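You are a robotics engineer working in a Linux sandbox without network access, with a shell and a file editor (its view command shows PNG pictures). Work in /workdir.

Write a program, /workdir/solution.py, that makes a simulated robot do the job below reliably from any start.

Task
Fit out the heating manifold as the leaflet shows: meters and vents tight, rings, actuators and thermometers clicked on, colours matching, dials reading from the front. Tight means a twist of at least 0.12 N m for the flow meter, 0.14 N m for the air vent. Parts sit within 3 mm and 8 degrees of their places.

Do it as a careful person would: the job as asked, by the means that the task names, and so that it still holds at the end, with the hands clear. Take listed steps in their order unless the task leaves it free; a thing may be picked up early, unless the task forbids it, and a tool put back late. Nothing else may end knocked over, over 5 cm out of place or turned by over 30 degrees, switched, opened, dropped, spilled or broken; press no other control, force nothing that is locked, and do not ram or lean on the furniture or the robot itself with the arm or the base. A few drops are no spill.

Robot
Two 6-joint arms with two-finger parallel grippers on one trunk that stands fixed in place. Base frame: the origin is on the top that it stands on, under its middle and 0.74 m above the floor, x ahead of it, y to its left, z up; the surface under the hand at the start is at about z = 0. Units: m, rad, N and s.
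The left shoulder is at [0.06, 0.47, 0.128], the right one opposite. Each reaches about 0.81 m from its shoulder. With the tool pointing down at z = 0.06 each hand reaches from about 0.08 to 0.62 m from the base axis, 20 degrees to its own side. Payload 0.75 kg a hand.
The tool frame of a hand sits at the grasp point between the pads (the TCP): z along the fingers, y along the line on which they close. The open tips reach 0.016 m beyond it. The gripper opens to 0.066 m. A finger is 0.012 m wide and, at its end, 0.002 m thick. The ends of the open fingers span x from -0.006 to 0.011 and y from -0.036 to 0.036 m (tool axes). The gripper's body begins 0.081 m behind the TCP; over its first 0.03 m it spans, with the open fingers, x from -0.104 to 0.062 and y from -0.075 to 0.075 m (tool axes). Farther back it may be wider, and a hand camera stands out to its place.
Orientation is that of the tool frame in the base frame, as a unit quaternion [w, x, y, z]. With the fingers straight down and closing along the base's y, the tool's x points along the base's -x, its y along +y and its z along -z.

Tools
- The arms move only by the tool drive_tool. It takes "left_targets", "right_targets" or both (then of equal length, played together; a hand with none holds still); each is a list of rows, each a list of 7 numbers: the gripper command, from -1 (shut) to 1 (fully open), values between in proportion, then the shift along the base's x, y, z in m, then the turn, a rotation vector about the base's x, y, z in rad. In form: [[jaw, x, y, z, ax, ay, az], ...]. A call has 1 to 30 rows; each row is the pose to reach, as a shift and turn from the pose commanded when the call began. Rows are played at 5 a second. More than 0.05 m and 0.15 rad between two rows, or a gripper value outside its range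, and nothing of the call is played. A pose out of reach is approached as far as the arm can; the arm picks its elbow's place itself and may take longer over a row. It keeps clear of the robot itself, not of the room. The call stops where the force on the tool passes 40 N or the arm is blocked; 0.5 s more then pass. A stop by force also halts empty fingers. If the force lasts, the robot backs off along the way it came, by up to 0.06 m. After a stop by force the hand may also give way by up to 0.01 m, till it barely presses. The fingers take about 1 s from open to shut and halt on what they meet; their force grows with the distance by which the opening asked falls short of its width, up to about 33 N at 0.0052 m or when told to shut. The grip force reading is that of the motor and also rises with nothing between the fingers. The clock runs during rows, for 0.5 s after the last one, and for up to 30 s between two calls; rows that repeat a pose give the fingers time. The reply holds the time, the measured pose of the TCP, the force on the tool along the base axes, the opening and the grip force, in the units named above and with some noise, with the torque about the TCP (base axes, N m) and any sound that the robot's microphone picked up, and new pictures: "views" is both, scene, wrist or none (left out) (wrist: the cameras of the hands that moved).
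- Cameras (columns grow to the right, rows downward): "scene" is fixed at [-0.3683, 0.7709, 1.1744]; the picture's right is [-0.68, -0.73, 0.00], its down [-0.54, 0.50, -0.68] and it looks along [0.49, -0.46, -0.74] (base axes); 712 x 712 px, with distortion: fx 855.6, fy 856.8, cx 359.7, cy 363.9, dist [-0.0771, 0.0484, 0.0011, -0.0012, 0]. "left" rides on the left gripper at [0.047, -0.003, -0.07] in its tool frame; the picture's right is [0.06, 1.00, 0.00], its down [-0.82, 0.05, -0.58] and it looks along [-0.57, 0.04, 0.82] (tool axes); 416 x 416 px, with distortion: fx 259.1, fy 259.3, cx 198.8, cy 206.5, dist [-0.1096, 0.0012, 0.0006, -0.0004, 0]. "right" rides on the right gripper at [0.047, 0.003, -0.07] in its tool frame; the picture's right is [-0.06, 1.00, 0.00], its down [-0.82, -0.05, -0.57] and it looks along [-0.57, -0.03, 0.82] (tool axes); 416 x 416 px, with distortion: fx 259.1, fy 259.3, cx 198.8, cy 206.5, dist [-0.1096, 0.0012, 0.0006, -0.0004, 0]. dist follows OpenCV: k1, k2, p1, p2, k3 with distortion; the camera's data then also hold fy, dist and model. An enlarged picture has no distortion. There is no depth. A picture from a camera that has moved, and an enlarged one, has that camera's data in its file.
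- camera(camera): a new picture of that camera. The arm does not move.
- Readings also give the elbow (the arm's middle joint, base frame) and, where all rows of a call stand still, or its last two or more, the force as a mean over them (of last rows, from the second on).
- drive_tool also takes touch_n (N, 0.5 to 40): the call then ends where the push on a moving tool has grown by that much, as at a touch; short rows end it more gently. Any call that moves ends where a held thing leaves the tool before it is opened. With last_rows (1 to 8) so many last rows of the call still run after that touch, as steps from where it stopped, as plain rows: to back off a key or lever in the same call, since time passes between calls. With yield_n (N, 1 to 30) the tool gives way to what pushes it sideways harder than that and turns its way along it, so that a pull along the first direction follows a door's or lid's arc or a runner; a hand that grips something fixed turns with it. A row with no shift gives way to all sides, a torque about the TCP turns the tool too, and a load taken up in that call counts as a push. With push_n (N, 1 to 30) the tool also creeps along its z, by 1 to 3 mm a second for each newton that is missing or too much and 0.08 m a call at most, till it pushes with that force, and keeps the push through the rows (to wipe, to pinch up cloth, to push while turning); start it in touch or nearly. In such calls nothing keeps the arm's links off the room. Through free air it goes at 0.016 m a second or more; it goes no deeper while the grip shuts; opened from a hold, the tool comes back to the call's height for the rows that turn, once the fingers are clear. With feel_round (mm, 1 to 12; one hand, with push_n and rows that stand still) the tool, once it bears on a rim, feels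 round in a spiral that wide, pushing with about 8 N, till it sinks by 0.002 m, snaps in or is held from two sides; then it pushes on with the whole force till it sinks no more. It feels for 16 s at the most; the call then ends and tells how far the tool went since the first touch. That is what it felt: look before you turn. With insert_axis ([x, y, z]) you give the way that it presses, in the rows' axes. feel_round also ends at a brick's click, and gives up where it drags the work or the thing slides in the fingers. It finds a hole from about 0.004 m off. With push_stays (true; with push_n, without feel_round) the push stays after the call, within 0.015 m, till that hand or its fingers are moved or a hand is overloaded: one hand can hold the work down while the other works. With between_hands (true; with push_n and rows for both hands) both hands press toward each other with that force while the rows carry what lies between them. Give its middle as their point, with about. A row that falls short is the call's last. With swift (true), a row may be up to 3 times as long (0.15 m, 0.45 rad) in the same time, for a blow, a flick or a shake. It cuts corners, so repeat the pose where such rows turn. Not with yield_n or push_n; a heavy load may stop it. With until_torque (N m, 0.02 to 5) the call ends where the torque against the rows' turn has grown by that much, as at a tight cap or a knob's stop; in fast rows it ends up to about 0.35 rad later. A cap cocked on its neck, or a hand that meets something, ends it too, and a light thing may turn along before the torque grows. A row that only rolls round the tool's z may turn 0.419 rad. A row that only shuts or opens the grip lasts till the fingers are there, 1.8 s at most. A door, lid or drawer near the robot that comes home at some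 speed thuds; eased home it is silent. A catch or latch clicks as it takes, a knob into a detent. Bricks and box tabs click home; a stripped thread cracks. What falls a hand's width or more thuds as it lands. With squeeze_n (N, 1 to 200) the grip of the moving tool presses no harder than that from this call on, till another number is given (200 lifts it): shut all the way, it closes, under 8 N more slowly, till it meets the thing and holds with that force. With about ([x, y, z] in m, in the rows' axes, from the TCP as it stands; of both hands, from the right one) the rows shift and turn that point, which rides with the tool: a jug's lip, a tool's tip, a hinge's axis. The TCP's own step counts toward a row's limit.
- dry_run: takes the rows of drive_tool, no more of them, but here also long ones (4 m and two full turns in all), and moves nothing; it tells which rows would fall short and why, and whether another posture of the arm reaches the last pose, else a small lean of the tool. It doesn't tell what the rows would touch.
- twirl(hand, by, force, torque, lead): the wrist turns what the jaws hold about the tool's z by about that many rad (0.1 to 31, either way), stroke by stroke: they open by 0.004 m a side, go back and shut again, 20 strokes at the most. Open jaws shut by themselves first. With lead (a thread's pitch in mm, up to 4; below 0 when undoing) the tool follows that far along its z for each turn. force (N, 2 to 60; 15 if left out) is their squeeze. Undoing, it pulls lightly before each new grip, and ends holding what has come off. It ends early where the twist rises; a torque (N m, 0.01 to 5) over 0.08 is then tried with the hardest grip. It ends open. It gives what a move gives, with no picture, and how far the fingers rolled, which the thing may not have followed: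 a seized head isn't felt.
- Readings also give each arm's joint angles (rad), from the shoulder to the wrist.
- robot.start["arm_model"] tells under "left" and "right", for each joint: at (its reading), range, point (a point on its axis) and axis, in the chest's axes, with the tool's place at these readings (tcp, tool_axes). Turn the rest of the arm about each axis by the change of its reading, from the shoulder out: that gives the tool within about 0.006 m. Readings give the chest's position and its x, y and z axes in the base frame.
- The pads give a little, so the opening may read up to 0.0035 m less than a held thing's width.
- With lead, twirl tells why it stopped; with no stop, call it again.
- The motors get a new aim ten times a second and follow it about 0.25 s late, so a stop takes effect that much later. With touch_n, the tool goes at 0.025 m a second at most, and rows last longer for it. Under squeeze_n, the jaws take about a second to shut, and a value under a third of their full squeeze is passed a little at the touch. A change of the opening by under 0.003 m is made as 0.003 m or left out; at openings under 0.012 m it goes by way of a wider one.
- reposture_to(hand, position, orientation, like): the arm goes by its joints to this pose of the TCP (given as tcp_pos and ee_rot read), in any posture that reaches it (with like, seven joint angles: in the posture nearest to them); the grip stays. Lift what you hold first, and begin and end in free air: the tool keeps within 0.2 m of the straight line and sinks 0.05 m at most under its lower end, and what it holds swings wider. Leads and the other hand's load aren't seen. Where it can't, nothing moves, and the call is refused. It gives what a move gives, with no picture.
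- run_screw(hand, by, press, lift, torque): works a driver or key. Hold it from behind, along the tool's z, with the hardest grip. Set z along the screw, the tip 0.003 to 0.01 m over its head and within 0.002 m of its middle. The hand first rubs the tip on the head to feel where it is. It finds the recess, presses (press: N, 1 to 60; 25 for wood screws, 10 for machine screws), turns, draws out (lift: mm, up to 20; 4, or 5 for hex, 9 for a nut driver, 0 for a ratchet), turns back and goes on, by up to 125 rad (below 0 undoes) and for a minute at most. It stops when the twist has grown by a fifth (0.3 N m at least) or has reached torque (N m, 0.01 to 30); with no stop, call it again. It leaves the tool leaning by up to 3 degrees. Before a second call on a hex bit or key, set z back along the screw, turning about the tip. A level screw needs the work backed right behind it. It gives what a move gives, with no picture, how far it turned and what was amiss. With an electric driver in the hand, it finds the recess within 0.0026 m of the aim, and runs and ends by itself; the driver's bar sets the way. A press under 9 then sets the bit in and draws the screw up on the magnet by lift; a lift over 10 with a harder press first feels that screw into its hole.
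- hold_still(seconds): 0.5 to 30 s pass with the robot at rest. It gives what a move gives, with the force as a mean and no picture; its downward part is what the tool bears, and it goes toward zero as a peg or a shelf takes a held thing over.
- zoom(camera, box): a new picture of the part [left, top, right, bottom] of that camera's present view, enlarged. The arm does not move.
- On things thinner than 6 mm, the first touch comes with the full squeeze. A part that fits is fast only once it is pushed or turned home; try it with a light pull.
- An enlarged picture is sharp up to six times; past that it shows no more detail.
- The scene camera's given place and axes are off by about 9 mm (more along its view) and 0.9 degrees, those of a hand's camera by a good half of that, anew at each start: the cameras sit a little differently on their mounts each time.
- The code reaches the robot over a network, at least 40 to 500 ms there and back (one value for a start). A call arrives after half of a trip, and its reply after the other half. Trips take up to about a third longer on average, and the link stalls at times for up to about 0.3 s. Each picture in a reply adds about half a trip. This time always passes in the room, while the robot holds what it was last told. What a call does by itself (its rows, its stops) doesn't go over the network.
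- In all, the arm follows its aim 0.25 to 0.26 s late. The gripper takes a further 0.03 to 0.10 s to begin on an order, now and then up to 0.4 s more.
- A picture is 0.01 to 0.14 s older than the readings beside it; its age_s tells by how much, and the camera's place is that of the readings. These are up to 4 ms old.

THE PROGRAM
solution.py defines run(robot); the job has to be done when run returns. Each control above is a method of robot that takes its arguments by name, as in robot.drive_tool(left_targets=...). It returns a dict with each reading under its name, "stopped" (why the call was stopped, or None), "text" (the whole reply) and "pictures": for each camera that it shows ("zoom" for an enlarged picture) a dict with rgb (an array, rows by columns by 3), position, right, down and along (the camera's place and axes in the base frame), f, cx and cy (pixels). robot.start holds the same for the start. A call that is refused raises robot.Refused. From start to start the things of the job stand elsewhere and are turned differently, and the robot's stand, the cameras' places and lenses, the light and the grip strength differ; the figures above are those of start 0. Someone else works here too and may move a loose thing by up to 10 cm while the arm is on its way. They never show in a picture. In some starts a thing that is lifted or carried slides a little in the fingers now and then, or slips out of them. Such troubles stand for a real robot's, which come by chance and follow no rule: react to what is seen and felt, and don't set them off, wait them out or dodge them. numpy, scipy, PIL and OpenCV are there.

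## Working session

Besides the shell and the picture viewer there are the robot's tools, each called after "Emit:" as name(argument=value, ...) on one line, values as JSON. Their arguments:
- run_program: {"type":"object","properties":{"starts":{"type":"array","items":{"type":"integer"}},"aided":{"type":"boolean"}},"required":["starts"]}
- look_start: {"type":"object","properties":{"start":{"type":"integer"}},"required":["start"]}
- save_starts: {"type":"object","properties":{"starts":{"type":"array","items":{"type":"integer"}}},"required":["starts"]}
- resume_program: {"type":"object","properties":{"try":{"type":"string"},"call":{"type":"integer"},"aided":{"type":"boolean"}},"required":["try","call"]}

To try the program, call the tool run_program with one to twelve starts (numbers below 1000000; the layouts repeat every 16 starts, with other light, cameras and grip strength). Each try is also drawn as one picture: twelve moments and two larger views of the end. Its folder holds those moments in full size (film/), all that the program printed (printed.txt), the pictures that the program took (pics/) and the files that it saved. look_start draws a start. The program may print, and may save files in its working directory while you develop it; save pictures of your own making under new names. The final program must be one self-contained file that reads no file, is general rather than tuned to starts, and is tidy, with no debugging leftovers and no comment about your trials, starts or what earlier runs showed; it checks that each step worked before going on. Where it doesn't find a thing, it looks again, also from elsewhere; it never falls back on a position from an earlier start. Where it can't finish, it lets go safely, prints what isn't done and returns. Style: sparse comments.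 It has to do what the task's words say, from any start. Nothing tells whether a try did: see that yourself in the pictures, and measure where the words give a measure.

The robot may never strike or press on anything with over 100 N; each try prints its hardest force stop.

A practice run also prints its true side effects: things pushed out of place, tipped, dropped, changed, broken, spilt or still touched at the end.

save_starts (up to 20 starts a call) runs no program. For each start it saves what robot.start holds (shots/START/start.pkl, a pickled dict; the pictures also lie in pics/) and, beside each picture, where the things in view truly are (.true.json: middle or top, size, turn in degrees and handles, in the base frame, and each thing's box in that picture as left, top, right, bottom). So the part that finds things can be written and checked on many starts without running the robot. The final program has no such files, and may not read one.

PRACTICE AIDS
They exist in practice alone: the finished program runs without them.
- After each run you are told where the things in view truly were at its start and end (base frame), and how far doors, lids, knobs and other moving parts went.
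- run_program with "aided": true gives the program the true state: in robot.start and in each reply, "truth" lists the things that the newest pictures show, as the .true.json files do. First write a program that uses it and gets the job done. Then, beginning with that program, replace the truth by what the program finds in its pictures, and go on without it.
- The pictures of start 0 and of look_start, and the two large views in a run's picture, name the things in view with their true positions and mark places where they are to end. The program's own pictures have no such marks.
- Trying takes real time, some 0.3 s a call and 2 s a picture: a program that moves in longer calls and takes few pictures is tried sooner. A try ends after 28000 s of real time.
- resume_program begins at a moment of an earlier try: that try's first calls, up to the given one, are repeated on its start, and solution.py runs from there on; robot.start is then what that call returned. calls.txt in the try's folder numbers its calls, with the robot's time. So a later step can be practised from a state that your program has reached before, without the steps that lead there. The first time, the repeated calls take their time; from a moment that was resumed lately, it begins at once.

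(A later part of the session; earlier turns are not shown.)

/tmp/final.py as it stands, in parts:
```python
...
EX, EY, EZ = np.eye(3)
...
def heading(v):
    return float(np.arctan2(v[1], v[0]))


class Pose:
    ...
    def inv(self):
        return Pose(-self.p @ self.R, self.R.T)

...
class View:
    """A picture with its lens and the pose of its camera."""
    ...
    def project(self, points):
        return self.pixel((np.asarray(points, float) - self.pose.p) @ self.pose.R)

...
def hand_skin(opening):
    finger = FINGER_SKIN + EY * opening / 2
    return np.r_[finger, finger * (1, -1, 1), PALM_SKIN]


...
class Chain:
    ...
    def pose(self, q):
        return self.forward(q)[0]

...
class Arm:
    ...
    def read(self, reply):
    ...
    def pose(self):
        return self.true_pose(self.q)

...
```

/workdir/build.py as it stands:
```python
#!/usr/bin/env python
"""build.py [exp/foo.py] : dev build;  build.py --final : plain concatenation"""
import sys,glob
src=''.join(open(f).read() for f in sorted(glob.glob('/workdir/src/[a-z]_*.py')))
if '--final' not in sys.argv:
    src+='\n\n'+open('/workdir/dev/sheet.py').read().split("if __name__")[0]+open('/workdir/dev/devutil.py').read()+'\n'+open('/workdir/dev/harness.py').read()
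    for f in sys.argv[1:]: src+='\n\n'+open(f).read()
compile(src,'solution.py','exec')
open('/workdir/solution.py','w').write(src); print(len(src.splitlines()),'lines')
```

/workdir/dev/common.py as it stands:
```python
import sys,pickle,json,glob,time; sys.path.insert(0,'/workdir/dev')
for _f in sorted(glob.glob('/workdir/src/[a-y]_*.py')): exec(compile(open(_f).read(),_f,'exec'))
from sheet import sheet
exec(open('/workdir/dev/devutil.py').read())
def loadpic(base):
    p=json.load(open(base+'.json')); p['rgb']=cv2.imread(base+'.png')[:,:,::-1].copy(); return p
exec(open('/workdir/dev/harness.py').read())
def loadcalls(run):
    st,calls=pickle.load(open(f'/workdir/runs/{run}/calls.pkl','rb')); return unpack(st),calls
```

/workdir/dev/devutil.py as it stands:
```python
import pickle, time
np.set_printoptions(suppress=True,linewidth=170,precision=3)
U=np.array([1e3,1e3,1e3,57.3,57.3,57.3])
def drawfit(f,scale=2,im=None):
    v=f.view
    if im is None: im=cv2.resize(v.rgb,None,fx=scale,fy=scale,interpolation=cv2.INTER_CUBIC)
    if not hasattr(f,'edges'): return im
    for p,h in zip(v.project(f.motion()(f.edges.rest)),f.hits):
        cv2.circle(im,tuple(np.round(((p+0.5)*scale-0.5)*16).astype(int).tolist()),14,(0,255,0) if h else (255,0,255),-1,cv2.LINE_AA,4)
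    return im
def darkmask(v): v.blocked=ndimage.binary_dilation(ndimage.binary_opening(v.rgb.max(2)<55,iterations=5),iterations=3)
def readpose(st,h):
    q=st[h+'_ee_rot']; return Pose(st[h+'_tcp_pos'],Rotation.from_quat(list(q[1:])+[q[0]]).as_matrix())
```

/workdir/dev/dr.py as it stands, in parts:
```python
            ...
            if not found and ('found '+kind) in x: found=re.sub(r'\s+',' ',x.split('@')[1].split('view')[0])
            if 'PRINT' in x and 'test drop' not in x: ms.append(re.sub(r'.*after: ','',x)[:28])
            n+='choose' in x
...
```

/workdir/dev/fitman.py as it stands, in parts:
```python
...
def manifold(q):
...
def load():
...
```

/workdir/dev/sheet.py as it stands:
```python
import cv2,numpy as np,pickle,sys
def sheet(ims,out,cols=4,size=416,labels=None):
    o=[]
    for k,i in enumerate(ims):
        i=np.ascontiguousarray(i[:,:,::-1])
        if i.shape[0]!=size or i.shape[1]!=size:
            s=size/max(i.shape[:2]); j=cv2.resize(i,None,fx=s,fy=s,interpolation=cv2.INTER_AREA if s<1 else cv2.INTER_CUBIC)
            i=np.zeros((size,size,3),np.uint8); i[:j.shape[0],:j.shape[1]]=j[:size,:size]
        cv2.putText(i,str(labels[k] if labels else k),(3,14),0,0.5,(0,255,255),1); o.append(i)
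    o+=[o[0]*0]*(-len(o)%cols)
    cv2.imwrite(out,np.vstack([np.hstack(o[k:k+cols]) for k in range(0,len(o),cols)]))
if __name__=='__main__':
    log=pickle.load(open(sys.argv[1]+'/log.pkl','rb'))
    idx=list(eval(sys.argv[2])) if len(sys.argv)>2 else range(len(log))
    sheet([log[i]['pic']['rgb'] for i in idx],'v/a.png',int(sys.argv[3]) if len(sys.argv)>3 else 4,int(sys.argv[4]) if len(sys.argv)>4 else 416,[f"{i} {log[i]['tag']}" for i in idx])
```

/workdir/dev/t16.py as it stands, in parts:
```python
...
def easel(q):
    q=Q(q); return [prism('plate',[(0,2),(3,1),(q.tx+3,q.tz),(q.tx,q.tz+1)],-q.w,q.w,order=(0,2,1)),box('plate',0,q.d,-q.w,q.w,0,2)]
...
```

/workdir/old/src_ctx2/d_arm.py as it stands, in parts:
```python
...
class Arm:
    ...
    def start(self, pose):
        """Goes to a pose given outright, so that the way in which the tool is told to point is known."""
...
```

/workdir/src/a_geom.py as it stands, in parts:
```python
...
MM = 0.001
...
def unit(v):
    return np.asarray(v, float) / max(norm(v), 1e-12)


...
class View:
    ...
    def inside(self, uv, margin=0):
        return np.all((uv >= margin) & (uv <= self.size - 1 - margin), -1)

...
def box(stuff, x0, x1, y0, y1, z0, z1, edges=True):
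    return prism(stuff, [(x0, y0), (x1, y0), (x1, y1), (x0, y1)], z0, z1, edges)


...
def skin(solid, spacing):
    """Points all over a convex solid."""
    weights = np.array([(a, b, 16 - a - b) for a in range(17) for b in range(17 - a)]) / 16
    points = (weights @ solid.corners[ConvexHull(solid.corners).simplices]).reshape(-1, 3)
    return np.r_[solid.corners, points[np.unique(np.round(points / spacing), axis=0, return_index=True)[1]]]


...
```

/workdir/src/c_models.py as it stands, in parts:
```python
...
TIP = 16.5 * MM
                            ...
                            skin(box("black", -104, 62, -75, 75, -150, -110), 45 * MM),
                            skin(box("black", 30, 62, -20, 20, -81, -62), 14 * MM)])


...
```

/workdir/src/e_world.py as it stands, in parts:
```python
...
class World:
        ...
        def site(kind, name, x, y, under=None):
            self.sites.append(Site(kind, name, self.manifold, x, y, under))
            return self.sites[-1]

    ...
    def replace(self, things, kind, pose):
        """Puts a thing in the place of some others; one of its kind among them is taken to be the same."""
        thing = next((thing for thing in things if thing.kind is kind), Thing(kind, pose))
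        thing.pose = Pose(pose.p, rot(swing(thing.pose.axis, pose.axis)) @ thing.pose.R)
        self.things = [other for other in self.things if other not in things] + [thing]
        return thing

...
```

```bash
cd /workdir && python - <<'EOF'
exec(open('/workdir/dev/common.py').read())
w,v,a=load('/workdir/runs/064_start9008/v/841.pkl')
print('manifold',w.manifold.p.round(4),heading(w.manifold.R[:,0]))
print('easel',w.easel.p.round(4),heading(w.easel.R[:,0]))
for t in w.things: print(t.kind.name,(t.pose.p*1000).round(0),t.site and t.site.name)
print(a.pose.p,a.shoulder, a.error.round(3))
im=cv2.imread('/workdir/runs/064_start9008/film/10_1061s.png'); print(im.shape)
cv2.imwrite('/workdir/v/a.png',np.hstack([im,cv2.resize(v.image.astype(np.uint8)[...,::-1],(im.shape[0],)*2)]))
EOF
cat src/f_plan.py
```

```text
manifold [0.295 0.082 0.   ] -0.0025753225423765127
easel [0.449 0.088 0.   ] 0.26338023329930166
yellow actuator [ 172. -318.   21.] None
orange actuator [ 428. -303.    0.] None
adapter ring [111. -91.  -1.] None
adapter ring [ 159. -229.   -1.] None
adapter ring [ 232. -238.   -1.] None
purple actuator [ 452. -165.    0.] None
blue thermometer [297. 409.   7.] None
flow meter [337.  -1.  61.] flow meter for purple
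red thermometer [285. 461.   7.] None
flow meter [337.  54.  60.] flow meter for orange
flow meter [338. 109.  60.] flow meter for green
flow meter [338. 164.  61.] flow meter for yellow
air vent [337. -56.  59.] air vent on the supply bar
green actuator [ 387. -157.    0.] None
adapter ring [ 310. -162.   -1.] None
air vent [252. -56.  59.] air vent on the return bar
lock collar [337.  -1.  83.] lock collar for purple
lock collar [337.  54.  83.] lock collar for orange
lock collar [338. 109.  83.] lock collar for green
lock collar [338. 164.  83.] lock collar for yellow


# ---------------------------------------------------------------- planning

YAWS = np.arange(24) * np.pi / 12
TILTS = (0, 0.2, -0.2, 0.45, -0.45, 0.7, -0.7, 0.87)
BANKS = (0, 0.3, -0.3, 0.55, -0.55)
PLAY, TURNING_PLAY = 12 * MM, 9 * MM
MARGINS = np.interp(hand_skin(0)[:, 2], [-0.081, TIP], [0.02, 0.005])
NOWHERE = (np.inf, None)
# The cost of setting a thing down on the way.
DETOUR = 10


def cheapest(options):
    return min(options, key=lambda option: option[0], default=NOWHERE)


def slant(hold):
    """The angle between the fingers and the axis of what they hold; 0 for a grip from its top."""
    return float(np.arctan2(hold.axis[0], -hold.axis[2]))


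class Room:
    """The obstacles of one moment, without the thing that is being handled."""

    def __init__(self, world, but=None):
        bodies = [(EASEL_BULK if solids is EASEL else solids, pose) for solids, pose in world.bodies([but])]
        bodies += world.robot
        self.shunned = world.shunned
        self.solids = [(solid, pose.inv()) for solids, pose in bodies for solid in solids]
        corners = [pose(solid.corners) for solids, pose in bodies for solid in solids]
        self.low, self.high = (np.array([limit(c, 0) for c in corners]) for limit in (np.min, np.max))

    def shares(self, points, margins):
        """For the table and each obstacle near by, the smallest share of a margin that the points leave."""
        margins = np.broadcast_to(margins, len(points))
        shares = [np.min(points[:, 2] / margins)]
        low, high = points.min(0) - margins.max(), points.max(0) + margins.max()
        for k in np.flatnonzero(np.all((self.low < high) & (self.high > low), 1)):
            solid, inverse = self.solids[k]
            near = points[:, 2] - margins < self.high[k, 2]
            if near.any():
                shares.append(np.min(solid.distance(inverse(points[near])) / margins[near]))
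        return np.minimum(shares, 1)

    def space(self, points):
        return np.min([solid.distance(inverse(points)) for solid, inverse in self.solids], 0)

    def cost(self, arm, tool, opening):
        """How awkward a pose of the hand is; infinite if it is out of reach or collides."""
        q, slack = arm.joints_for(tool, 0)
        if slack < 0.006 or not arm.allows(q):
            return np.inf
        shares = self.shares(tool(hand_skin(opening)), MARGINS)
        if shares.min() < 0.15 or arm.cramp(tool) > 0.015:
            return np.inf
        apart = np.array([norm(tool.minus(other) / np.repeat([0.04, 0.6], 3)) for other in self.shunned])
        failures = np.sum(2 * np.exp(-apart ** 2) + 4 * (apart < 0.25))
        posture = 0.2 * q[3] ** 2 + 2 * max(0.6 - q[4], 0) + 0.06 * q[5] ** 2 + 20 * max(0.025 - slack, 0)
        leaning = 3 * (1 + tool.axis[2]) + 4 * abs(tool.R[2, 1])
        crowding = 200 * max(arm.cramp(tool) + 0.015, 0) + 1.5 * DETOUR * arm.passes_trunk(tool)
        return 3 * np.sum((1 - shares) ** 2) + posture + leaning + crowding + failures


def grasps(thing, arm):
    """Poses of the hand that take a thing across its diameter; round a lying one the hand may bank."""
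    kind, pose = thing.kind, thing.pose
    floor = max(pose(kind.corners)[:, 2].min(), -0.7 * MM) + 2 * MM
    tips = np.array([(x * MM, side * (kind.width + PLAY) / 2, TIP) for x in (-1.5, 8.7) for side in (-1, 1)])
    yaws = YAWS[np.abs(np.cos(YAWS) * pose.axis[1] - np.sin(YAWS) * pose.axis[0]) < 0.135]
    for yaw, tilt, bank in itertools.product(yaws, TILTS, BANKS if abs(pose.axis[2]) < 0.9 else [0]):
        tool = hand_pose(pose(EZ * (kind.grip + 5 * MM)), yaw, tilt)
        across = tool.R[:, 1]
        tool = tool.moved(0, swing(across, across - (across @ pose.axis) * pose.axis)).moved(0, pose.axis * bank)
        angle = abs(slant(tool.inv() * pose))
        tool.p -= tool.R @ (2.5 * MM, 0, TIP - (5 + 3 * np.sin(angle)) * MM)
        if angle < 1.2:
            tool.p += pose.axis * max(kind.grip - (pose.inv() * tool)(tips)[:, 2].min(), 0)
        tool.p += tool.axis * np.clip((floor - tool(tips)[:, 2].min()) / tool.axis[2], -4.5 * MM, 0)
        if thing.upright:
            # Close to the arm's foot the fingertips only just span the thing's axis.
            out = np.cross(across, EZ) * np.sign(np.cross(across, EZ) @ (tool.p - arm.shoulder))
            tool.p += out * max(min(arm.cramp(tool) + 0.015, np.max((pose.p - tool(tips)) @ out) - 3 * MM), 0)
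        yield tool


class Plan:
    """Finds the next move that brings a thing nearer to a site: onto it, upright within reach, or onto its side."""

    def __init__(self, world, arms, thing, site):
        self.arms, self.thing, self.kind, self.site = arms, thing, thing.kind, site
        self.room = Room(world, thing)
        self.middle, self.trunk = world.manifold.p, world.robot[0][1].p
        self.opening = self.kind.width + PLAY
        self.known = {}

    def remembered(self, method, arm, hold):
        yaw = round(heading(hold.inv().R[:, 1]) / 0.1) if self.kind.dial else 0
        key = method.__name__, arm.name, round(slant(hold) / 0.05), yaw
            self.known[key] = method(arm, hold)

    def turned(self, hold, tilt):
        """The orientations in which a held thing can be let go with its axis at this tilt."""
        carried = Pose(R=DOWN) * hold
        turn = swing(carried.axis, [np.copysign(np.sin(tilt), carried.axis[0]), 0, np.cos(tilt)])
        return [rot(EZ * yaw) @ rot(turn) @ carried.R for yaw in YAWS] if norm(turn) < 1.15 else []

    def onto_site(self, arm, hold):
        """Cost and pose of the hand where it lets go of the thing on its site."""
        kind, p = self.kind, self.site.pose.p
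        if abs(slant(hold)) > (0.8 if kind.dial else 0.3):
            return NOWHERE
        options = []
        for R in [self.site.pose.R] * kind.dial + self.turned(hold, 0):
            tool = Pose([*p[:2], kind.entered if kind.threaded else kind.seat], R) * hold.inv()
            if arm.reaches(Pose([*p[:2], kind.rim + 3 * MM], R) * hold.inv(), 0.003):
                blind = 1 + tool.R[:, 0] @ unit((self.middle - p) * (1, 1, 0))
                askew = abs(self.site.askew(tool * hold))
                cost = self.room.cost(arm, tool, self.opening) + 0.25 * blind + 6 * (askew > 0.01) + askew
                options.append((cost, tool))
        return cheapest(options)

    def spots(self, arms):
        """Free places on the table that suit these arms, the best first."""
        grid = np.stack(np.meshgrid(np.arange(0.1, 0.5, 0.02), np.arange(-0.56, 0.57, 0.02), 0), -1).reshape(-1, 3)
        space = np.minimum(self.room.space(grid + 0.002 * EZ), self.room.space(grid + 0.05 * EZ)) - self.kind.radius
        cost = np.linalg.norm(grid - self.thing.pose.p * (1, 1, 0), axis=1) - 30 * np.minimum(space, 0.06)
        cost += 12 * np.maximum(0.2 - np.linalg.norm(grid - self.trunk, axis=1), 0)
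        for arm in arms:
            reach = np.linalg.norm((grid - arm.shoulder)[:, :2], axis=1)
            cost += 12 * np.maximum(np.abs(reach - 0.36) - 0.08, 0) + 100 * (reach > 0.58)
        for stop in self.site.stops:
            cost += np.linalg.norm((grid - stop)[:, :2], axis=1) < 0.03
        cost[space < 0.008] = np.inf
        spots = []
        while len(spots) < 4 and cost.min() < 50:
            spots.append(grid[cost.argmin()])
            cost[np.linalg.norm(grid - spots[-1], axis=1) < 0.035] = np.inf
        return spots

    def onward(self, spot):
        """The cost of going on to the site from an upright stand."""
        if tuple(spot) not in self.known:
            self.known[tuple(spot)] = self.best(Thing(self.kind, Pose(spot)), self.onto_site)[0]
        return self.known[tuple(spot)]

    def righting(self, spot, R):
        """The cost of taking the thing from its side steeply enough to stand it up."""
        key = *spot, round(heading(R[:, 2]), 1)
            thing = Thing(self.kind, Pose(spot + EZ * self.kind.resting(R), R))
            self.known[key] = min(self.room.cost(arm, tool, self.opening)
                                  for arm in self.arms for tool in grasps(thing, arm)
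                                  if abs(slant(tool.inv() * thing.pose)) < 0.9 and abs(tool.R[2, 1]) < 0.1)

    def setting(self, arm, hold, spot, R):
        tool = Pose(spot + EZ * self.kind.resting(R), R) * hold.inv()
        return self.room.cost(arm, tool, self.opening), tool

    def onto_table(self, arm, hold):
        """Cost and pose of the hand where it lets go of the thing on the way; a flat one may drop the last bit."""
        kind, angle = self.kind, abs(slant(hold))
        finisher = min(self.arms, key=lambda arm: norm(arm.shoulder - self.site.pose.p))
        tilt = min(angle, 0.8) * (angle > 0.5 and kind.height < kind.width / 2)
        stands = self.turned(hold, tilt) if kind.tilts[0] == 0 else []
        for detours, arms, limit in ((1, {arm, finisher}, DETOUR), (1.5, {arm, finisher}, np.inf), (2, {arm}, None)):
            for spot in self.spots(arms):
                cost, tool = cheapest(self.setting(arm, hold, spot, R) for R in stands)
                if cost < np.inf and (limit is None or self.onward(spot) < limit):
                    return detours * DETOUR + cost + 4 * tilt, tool
        options = []
        for spot, R in itertools.product(self.spots({arm}), self.turned(hold, kind.side)):
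            cost, tool = self.setting(arm, hold, spot, R)
            if cost < np.inf:
                options.append((3 * DETOUR + cost + self.righting(spot, R), tool))
        return cheapest(options)

    def anywhere(self, arm, hold):
        """A pose in which the thing, however it hangs from the upright hand, is just above a free spot."""
        options = []
        for spot, yaw in itertools.product(self.spots({arm}), YAWS):
            tool = hand_pose(spot, yaw)
            tool.p[2] = max(self.kind.resting((tool * hold).R) - (tool.R @ hold.p)[2], TIP + 0.003)
            options.append((self.room.cost(arm, tool, self.opening), tool))
        return cheapest(options)

    def shove(self, whole_room):
        """Cost, arm, pose and way with which shut fingers push a lying thing lengthways to where it can be taken."""
        thing, kind, options = self.thing, self.kind, []
        rolled = kind.height > kind.width and abs(thing.pose.axis[2]) < 0.3
        for length in (0.04, -0.04, 0.08, -0.08) * bool(rolled):
            way = length * unit(thing.pose.axis * (1, 1, 0))
            swept = np.concatenate([thing.pose(kind.corners) + way * k / 4 for k in range(1, 5)])
            freed = Thing(kind, thing.pose.moved(way))
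            taking = min(self.room.cost(arm, tool, self.opening) for arm in self.arms for tool in grasps(freed, arm))
            if taking == np.inf or self.room.space(swept).min() < -0.003:
                continue
            behind = thing.middle - unit(way) * (kind.height / 2 + 0.012) - EZ * 0.15 * kind.width
            way += unit(way) * 0.008
            for arm, yaw, tilt in itertools.product(self.arms, YAWS, TILTS):
                tool = hand_pose(behind, yaw, tilt) * Pose(-EZ * TIP)
                pushing = whole_room.cost(arm, tool, 0) + self.room.cost(arm, tool.moved(way), 0)
                options += [(taking + pushing, arm, tool, way)] * bool(pushing < np.inf)
        options.sort(key=lambda option: option[0])
        return next((option for option in options[:30] if option[1].permits(option[2], 0)), NOWHERE)

    def best(self, thing, destination):
        """Cost, arm and grasp with which a thing gets to a destination most easily."""
        options = []
        for arm in self.arms:
            if norm((thing.middle - arm.shoulder)[:2]) < 0.72:
                options += [(self.room.cost(arm, tool, self.opening), arm, tool) for tool in grasps(thing, arm)]
        best = np.inf, None, None
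        for cost, arm, tool in sorted(options, key=lambda option: option[0]):
            if cost + DETOUR * (destination == self.onto_table) >= best[0]:
                break
            cost += self.remembered(destination, arm, tool.inv() * thing.pose)[0]
            if cost < best[0] and arm.permits(tool, self.opening):
                best = cost, arm, tool
        return best


def site_grasp(arm, site, angle):
    """The grasp from above of the thing on a site, with the hand turned by an angle against its arm."""
    p = np.r_[site.pose.p[:2], max(site.thing.pose.p[2], site.kind.seat) + site.kind.grip + 2 * MM + TIP]
    return hand_pose(p, heading(p - arm.shoulder) + angle)


def rolls(world, arm, site):
    """The widest range of the last joint through which an arm can turn the thing on a site."""
    room, angles = Room(world, site.thing), np.linspace(2.7, -2.7, 19)
    seated = EZ * min(site.kind.seat - site.thing.pose.p[2], 0) * site.kind.threaded
    free = [room.cost(arm, site_grasp(arm, site, angle).moved(seated), site.kind.width + TURNING_PLAY) < np.inf
            for angle in angles]
    runs, count = ndimage.label(free)
    return max((angles[runs == k + 1] for k in range(count)), key=len, default=[])


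def route(world, arm, goal, opening, margin=0.022):
    """Corners of a way to the goal that is no higher and no more roundabout than it has to be."""
    room, start, rng = Room(world, arm.held), arm.pose, np.random.default_rng(0)
    outline = hand_skin(opening)
    if arm.held:
        outline = np.r_[outline, arm.hold(arm.held.kind.corners)]

    def raised(pose, height, reach=1.0, scatter=0.0):
        out = (pose.p - arm.shoulder + rng.normal(size=3) * scatter) * (1, 1, 0)
        p = arm.shoulder + unit(out) * np.clip(norm(out), 0.22 * (scatter > 0), reach)
        return Pose([*p[:2], pose.p[2] + max(height - pose(outline)[:, 2].min(), 0)], pose.R)

    heights = [0.0] * (norm((goal.p - start.p)[:2]) < 0.03) + [0.08, 0.11, 0.15, 0.19, 0.23]
    plain = itertools.product(heights, (1.0, 0.4, 0.3), [0])
    roundabout = itertools.product((0.15, 0.19), (0.55, 0.4), [0.1] * 50)
    best = 0.1, None
    for height, reach, scatter in itertools.chain(plain, roundabout):
        if best[0] >= (0.4 if scatter else 1):
            break
        first, last = height - scatter * rng.uniform(0, 1.3, 2)
        corners = [raised(start, first), raised(start, height, reach, scatter), raised(goal, height, reach, scatter),
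                   raised(goal, last)]
        way = arm.way(corners[1:], arm.joints_for(arm.within_reach(corners[0]))[0], 0.025)
        share = 1.0
        for q in way[np.argsort(-np.abs(np.arange(len(way)) - len(way) / 2))]:
            allowed = arm.allows(q) or not scatter
            share = min(share, room.shares(arm.true_pose(q)(outline), margin).min()) if allowed else 0
            if share <= best[0]:
                break
        if share > best[0]:
            best = share + 0.05, corners + [goal]
    if best[1] is None:
        raise Mishap("no free way")
    return best[1]


def lookout(world, arms, active, points, weights):
    """The arm and pose that show most of the weighted points, and the share of each weight that is left then."""
    options = []
    for arm, reach, azimuth, turn in itertools.product(arms, (0.2, 0.3, 0.4, 0.5), np.arange(-5, 6) * 0.33,
                                                       (0, 0.9, -0.9, 1.8, -1.8)):
        tool = hand_pose(arm.shoulder * (1, 1, 0) + rot(EZ * azimuth) @ (reach, 0, 0.175), azimuth + turn, -0.2)
        local = (tool * arm.true_mount).inv()(points)
        distance = np.linalg.norm(local, axis=1)
        seen = np.all(np.abs(local[:, :2]) < 0.7 * local[:, 2:], 1) * np.clip((SIGHT - 0.02 - distance) / 0.08, 0, 1)
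        effort = 1 + 0.15 * (arm is not active) + 0.3 * norm(tool.p - arm.pose.p) + 0.02 * abs(turn)
        options.append((seen * np.where(local[:, 1] < 0, 1, 0.5) @ weights / effort, effort, arm, tool, seen))
    room, best, tried = Room(world), (0, None, None, None), 0
    for _, effort, arm, tool, seen in sorted(options, key=lambda option: -option[0]):
        if arm.reaches(tool) and room.shares(tool(hand_skin(OPEN)), 0.03).min() > 0.99:
            eye = tool(arm.true_mount.p)
            distance = np.linalg.norm(points - eye, axis=1)
            fingers = [(FINGERS[side], tool * Pose(side * EY * OPEN / 2)) for side in (-1, 1)]
            clear = cast(world.bodies() + world.robot + fingers, eye, (points - eye) / distance[:, None])[0] > distance
            left = 1 - seen * np.where(clear, 0.93, 0.4)
            best = max(best, (seen * clear @ weights / effort, arm, tool, left), key=lambda option: option[0])
            tried += 1
            if tried == 14:
                break
    return best[1:]Traceback (most recent call last):
  File "<stdin>", line 6, in <module>
AttributeError: 'list' object has no attribute 'pose'
```

View /workdir/v/a.png

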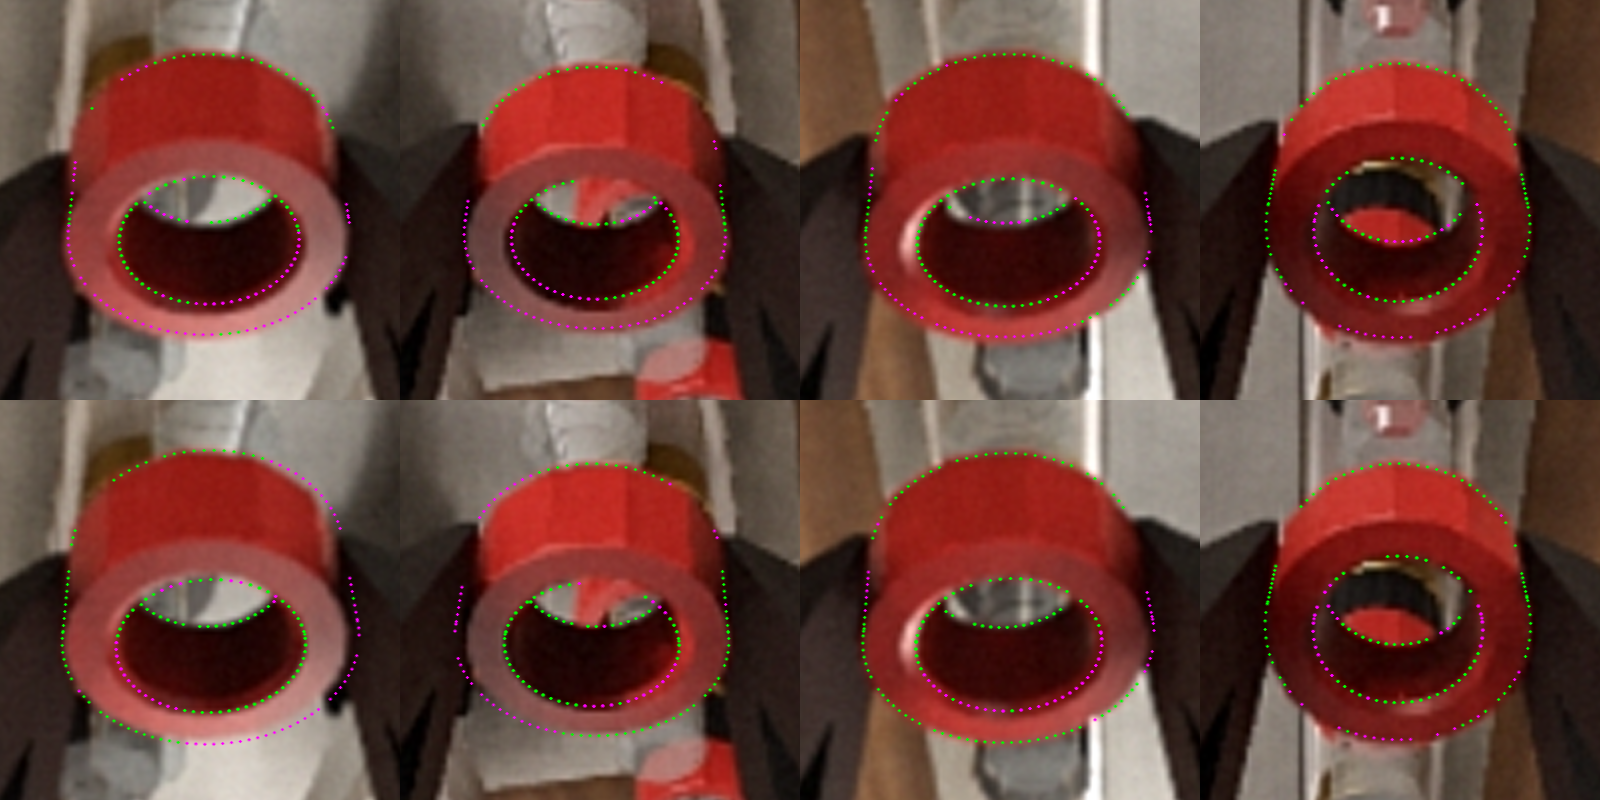

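```bash
cd /workdir && python - <<'EOF'
exec(open('/workdir/dev/common.py').read())
w,v,a=load('/workdir/runs/064_start9008/v/841.pkl')
im=cv2.imread('/workdir/runs/064_start9008/film/10_1061s.png'); print(im.shape)
cv2.imwrite('/workdir/v/a.png',np.hstack([im,cv2.resize(v.image.astype(np.uint8)[...,::-1],(im.shape[0],)*2)]))
print([ (p.p.round(3)) for s,p in w.robot])
EOF
```

```text
(400, 640, 3)
[array([-0.016,  0.018,  0.   ]), array([0.051, 0.487, 0.   ]), array([ 0.038, -0.452,  0.   ])]
```

View /workdir/v/a.png

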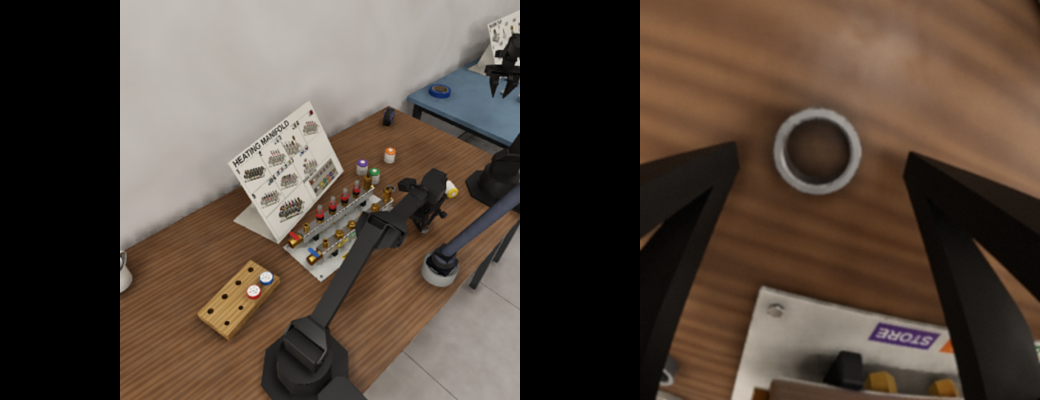

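```bash
cd /workdir && python - <<'EOF'
exec(open('/workdir/dev/common.py').read())
w,v,arms=load('/workdir/runs/064_start9008/v/841.pkl')
st,calls=loadcalls('064_start9008')
print(type(arms),len(arms))
cam=v.pose
r0=calls[839][-1]
def rd(r):
    w_,x,y,z=r['left_ee_rot']; return Pose(r['left_tcp_pos'],Rotation.from_quat([x,y,z,w_]).as_matrix())
mount=rd(st).inv()*View(st['pictures']['left']).given
fing=arms
tool0=Pose((fing[0][1].p+fing[1][1].p)/2,fing[0][1].R); print(tool0.p,tool0.axis)
vent=[t for t in w.things if t.site and 'return' in t.site.name][0]
for n in (840,843,844,845,846,847,848,850):
    r=calls[n-1][-1]; tool=tool0*rd(r0).inv()*rd(r)
    pts=tool.inv()(vent.pose(vent.kind.corners))*1000
    k=np.argsort(-pts[:,0])[:1]
    top=pts[vent.kind.corners[:,2]>0.049]; j=np.argmax(top[:,0])
    print(n,(tool.p*1000).round(1),'vent top rim nearest',top[j].round(0),'cap',(tool.inv()(vent.pose(EZ*0.058))*1000).round(0),r['left_ft_force'],r['left_ft_torque'])
EOF
```

```text
<class 'list'> 2
[ 0.115 -0.087  0.041] [-0.189 -0.055 -0.98 ]
840 [115.4 -87.3  40.8] vent top rim nearest [-110.   -6.  -92.] cap [-122.   -7. -103.] [-1.6, 10.2, 1.0] [-0.08, 0.05, 0.02]
843 [114.5 -90.8  28.1] vent top rim nearest [-109.   -2. -105.] cap [-121.   -2. -117.] [-1.4, 3.3, 3.9] [0.13, -0.4, 0.12]
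844 [115.2 -91.3  27. ] vent top rim nearest [-109.   -1. -105.] cap [-121.   -2. -116.] [1.6, -18.1, 1.6] [0.33, -0.42, 0.0]
845 [114.3 -89.5  26.4] vent top rim nearest [-109.   -2. -106.] cap [-121.   -2. -117.] [-3.7, 6.3, 8.3] [0.29, -1.15, 0.06]
846 [113.6 -90.9  26.5] vent top rim nearest [-110.   -2. -107.] cap [-121.   -2. -118.] [-3.8, 3.7, 10.8] [0.54, -1.48, -0.29]
847 [112.  -91.3  23.7] vent top rim nearest [-111.   -2. -109.] cap [-123.   -3. -120.] [-2.9, -8.3, 15.7] [0.73, -2.18, -0.02]
848 [109.8 -90.7  21.3] vent top rim nearest [-112.   -3. -112.] cap [-124.   -3. -123.] [-3.5, -8.2, 19.4] [0.74, -2.72, 0.12]
850 [110.  -90.5  20.9] vent top rim nearest [-112.   -3. -112.] cap [-124.   -3. -124.] [-8.5, -8.2, 22.7] [0.69, -3.7, 0.66]
```

```bash
cd /workdir && ls shots | head -30 | tr '\n' ' ' && python - <<'EOF'
exec(open('/workdir/dev/common.py').read())
ims=[]
for s in sorted(glob.glob('/workdir/shots/*/start.pkl'))[:6]:
    st=pickle.load(open(s,'rb')); v=View(st['pictures']['scene'])
    v.pose=v.given
    w_,x,y,z=st['left_ee_rot']; tool=Pose(st['left_tcp_pos'],Rotation.from_quat([x,y,z,w_]).as_matrix())
    im=cv2.resize(st['pictures']['scene']['rgb'],None,fx=3,fy=3,interpolation=cv2.INTER_CUBIC)
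    im=(255*(im/255.)**0.55).astype(np.uint8)
    for p in v.project(tool(hand_skin(0.066))): cv2.circle(im,tuple((p*3+1).astype(int)),1,(0,255,0),-1)
    c=(v.project(tool([0,0,-0.09]))*3).astype(int)
    ims.append(np.pad(im,((300,300),(300,300),(0,0)))[c[1]:c[1]+600,c[0]:c[0]+600])
cv2.imwrite('/workdir/v/a.png',np.vstack([np.hstack(ims[:3]),np.hstack(ims[3:6])])[...,::-1])
EOF
```

```text
0 1 10 100 101 102 103 104 105 106 107 108 109 11 110 111 112 113 114 115 116 117 118 119 12 120 121 122 123 124 
```

View /workdir/v/a.png

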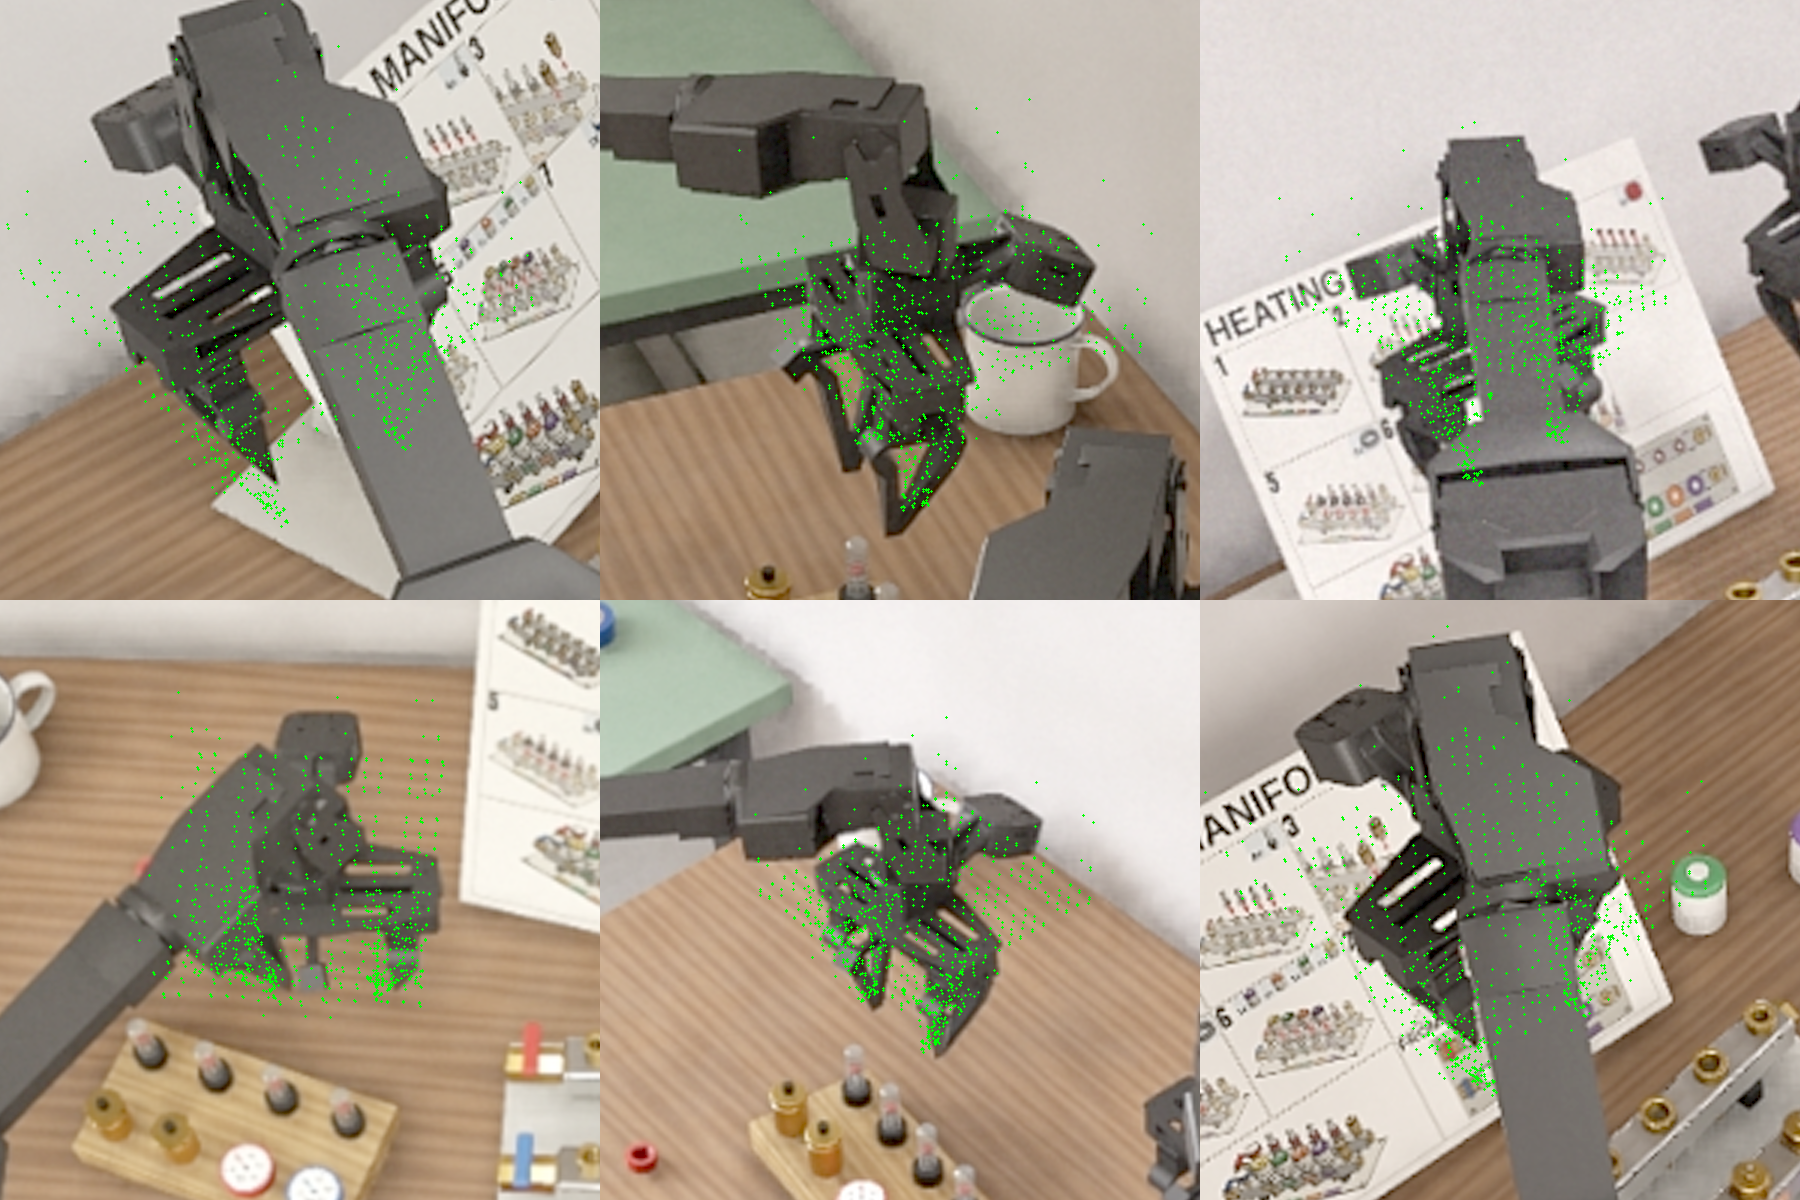

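```bash
cd /workdir && python - <<'EOF'
p='src/c_models.py'; s=open(p).read()
old="""                            skin(box("black", 30, 62, -20, 20, -81, -62), 14 * MM)])
"""
new="""                            skin(box("black", -124, -80, -24, 24, -155, -105), 16 * MM),
                            skin(box("black", 30, 62, -20, 20, -81, -62), 14 * MM)])
"""
assert old in s; open(p,'w').write(s.replace(old,new))
EOF
grep -n "def skin" -A14 src/a_geom.py; python - <<'EOF'
exec(open('/workdir/dev/common.py').read())
print(len(hand_skin(0)))
ims=[]
for s in (1,100,101,103,104,105,106,107):
    st=pickle.load(open(f'/workdir/shots/{s}/start.pkl','rb')); v=View(st['pictures']['scene'])
    v.pose=v.given
    for name in ('left','right'):
        w_,x,y,z=st[name+'_ee_rot']; tool=Pose(st[name+'_tcp_pos'],Rotation.from_quat([x,y,z,w_]).as_matrix())
        c=v.project(tool([0,0,-0.09]))
        if not v.inside(c[None],40)[0] or abs(unit(tool.p-v.pose.p)@tool.R[:,0])>0.45: continue
        im=cv2.resize(st['pictures']['scene']['rgb'],None,fx=3,fy=3,interpolation=cv2.INTER_CUBIC)
        im=(255*(im/255.)**0.55).astype(np.uint8)
        for p in v.project(tool(skin(box("black", -124, -80, -24, 24, -155, -105), 16 * MM))): cv2.circle(im,tuple((p*3+1).astype(int)),1,(0,255,0),-1)
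        for p in v.project(tool(np.array([(0.0036,s*0.033,TIP) for s in (-1,1)]))): cv2.circle(im,tuple((p*3+1).astype(int)),3,(255,0,0),-1)
        c=(c*3).astype(int)
        ims.append(np.pad(im,((300,300),(300,300),(0,0)))[c[1]+50:c[1]+550,c[0]+50:c[0]+550])
ims=(ims*3)[:6]
cv2.imwrite('/workdir/v/a.png',np.vstack([np.hstack(ims[:3]),np.hstack(ims[3:6])])[...,::-1])
EOF
```

```text
236:def skin(solid, spacing):
237-    """Points all over a convex solid."""
238-    weights = np.array([(a, b, 16 - a - b) for a in range(17) for b in range(17 - a)]) / 16
239-    points = (weights @ solid.corners[ConvexHull(solid.corners).simplices]).reshape(-1, 3)
240-    return np.r_[solid.corners, points[np.unique(np.round(points / spacing), axis=0, return_index=True)[1]]]
241-
242-
243-def cast(bodies, eye, rays):
244-    """Distance to the first surface along each ray, its stuff and its body (-1: the table)."""
245-    with np.errstate(all="ignore"):
246-        depth = np.full(len(rays), 9.0)
247-        stuff = np.full(len(rays), STUFF.index("wood"))
248-        owner = np.full(len(rays), -1)
249-        for index, (solids, pose) in enumerate(bodies):
250-            o, d = pose.inv()(eye), rays @ pose.R
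923
```

View /workdir/v/a.png

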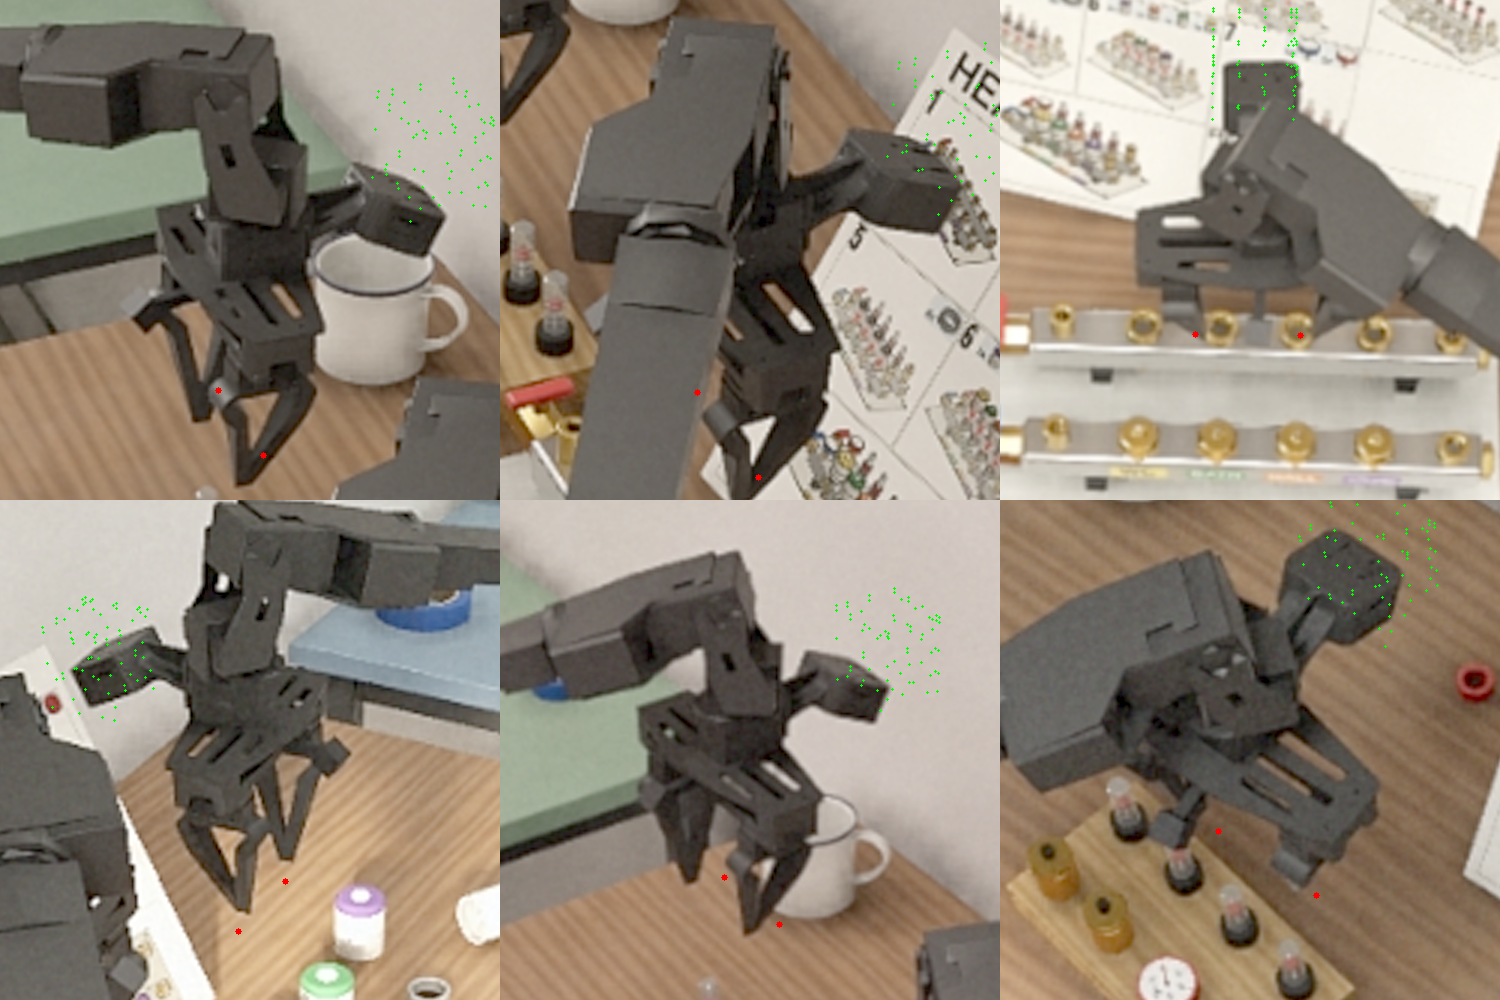

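```bash
cd /workdir && sed -i 's/box("black", -124, -80, -24, 24, -155, -105), 16 \* MM/box("black", -120, -80, -24, 24, -150, -103), 16 * MM/' src/c_models.py && grep -n '\-120, -80' src/c_models.py && python build.py --final && cp solution.py old/final_065.py && cp -r src old/src_065 && awk 'length>120' solution.py | wc -l && diff old/final_063.py solution.py; cat runs/0[4-6]*/printed.txt | grep -E "Trying again|Not done|Could not" | sed 's/.*after: //' | sed -E 's/(yellow|green|orange|purple|red|blue) ?//g; s/[0-9.]+//g' | cut -c1-70 | sort | uniq -c | sort -rn | head -30
```

```text
140:                            skin(box("black", -120, -80, -24, 24, -150, -103), 16 * MM),
2224 lines
0
626a627
>                             skin(box("black", -120, -80, -24, 24, -150, -103), 16 * MM),
1994c1995,1997
<         fit = slid if slid.count > 1.3 * snug.count and (abs(differs[2]) > 0.002 or norm(differs[3:]) > 0.05) else snug
---
>         moved = abs(differs[2]) > 0.002 or norm(differs[3:]) > 0.05
>         # Things seldom rise in the fingers, so that takes more proof.
>         fit = slid if moved and slid.count > (1.8 if differs[2] > 0.002 else 1.3) * snug.count else snug
     24 no lock collar can be taken
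     23 the lock collar stuck on its way
     16 the lock collar is not where it was seen
     10 the adapter ring is not where it was seen
      8 stopped in row  (right hand): the held thing left the tool; the comman
      7 the actuator is not where it was seen
      4 the air vent on the supply bar is not in its place
      3 the hand did not get to the adapter ring
      2 the lock collar for stands too high
      2 the flow meter caught on the rim
      2 the air vent is not where it was seen
      2 stopped in row  (left hand): the held thing left the tool; the command
      2 Not done: lock collar for 
      1 the lock collar caught on the rim
      1 the hand did not get to the lock collar
      1 the air vent on the return bar is not in its place
      1 the air vent caught on the rim
      1 Not done: air vent on the supply bar
```

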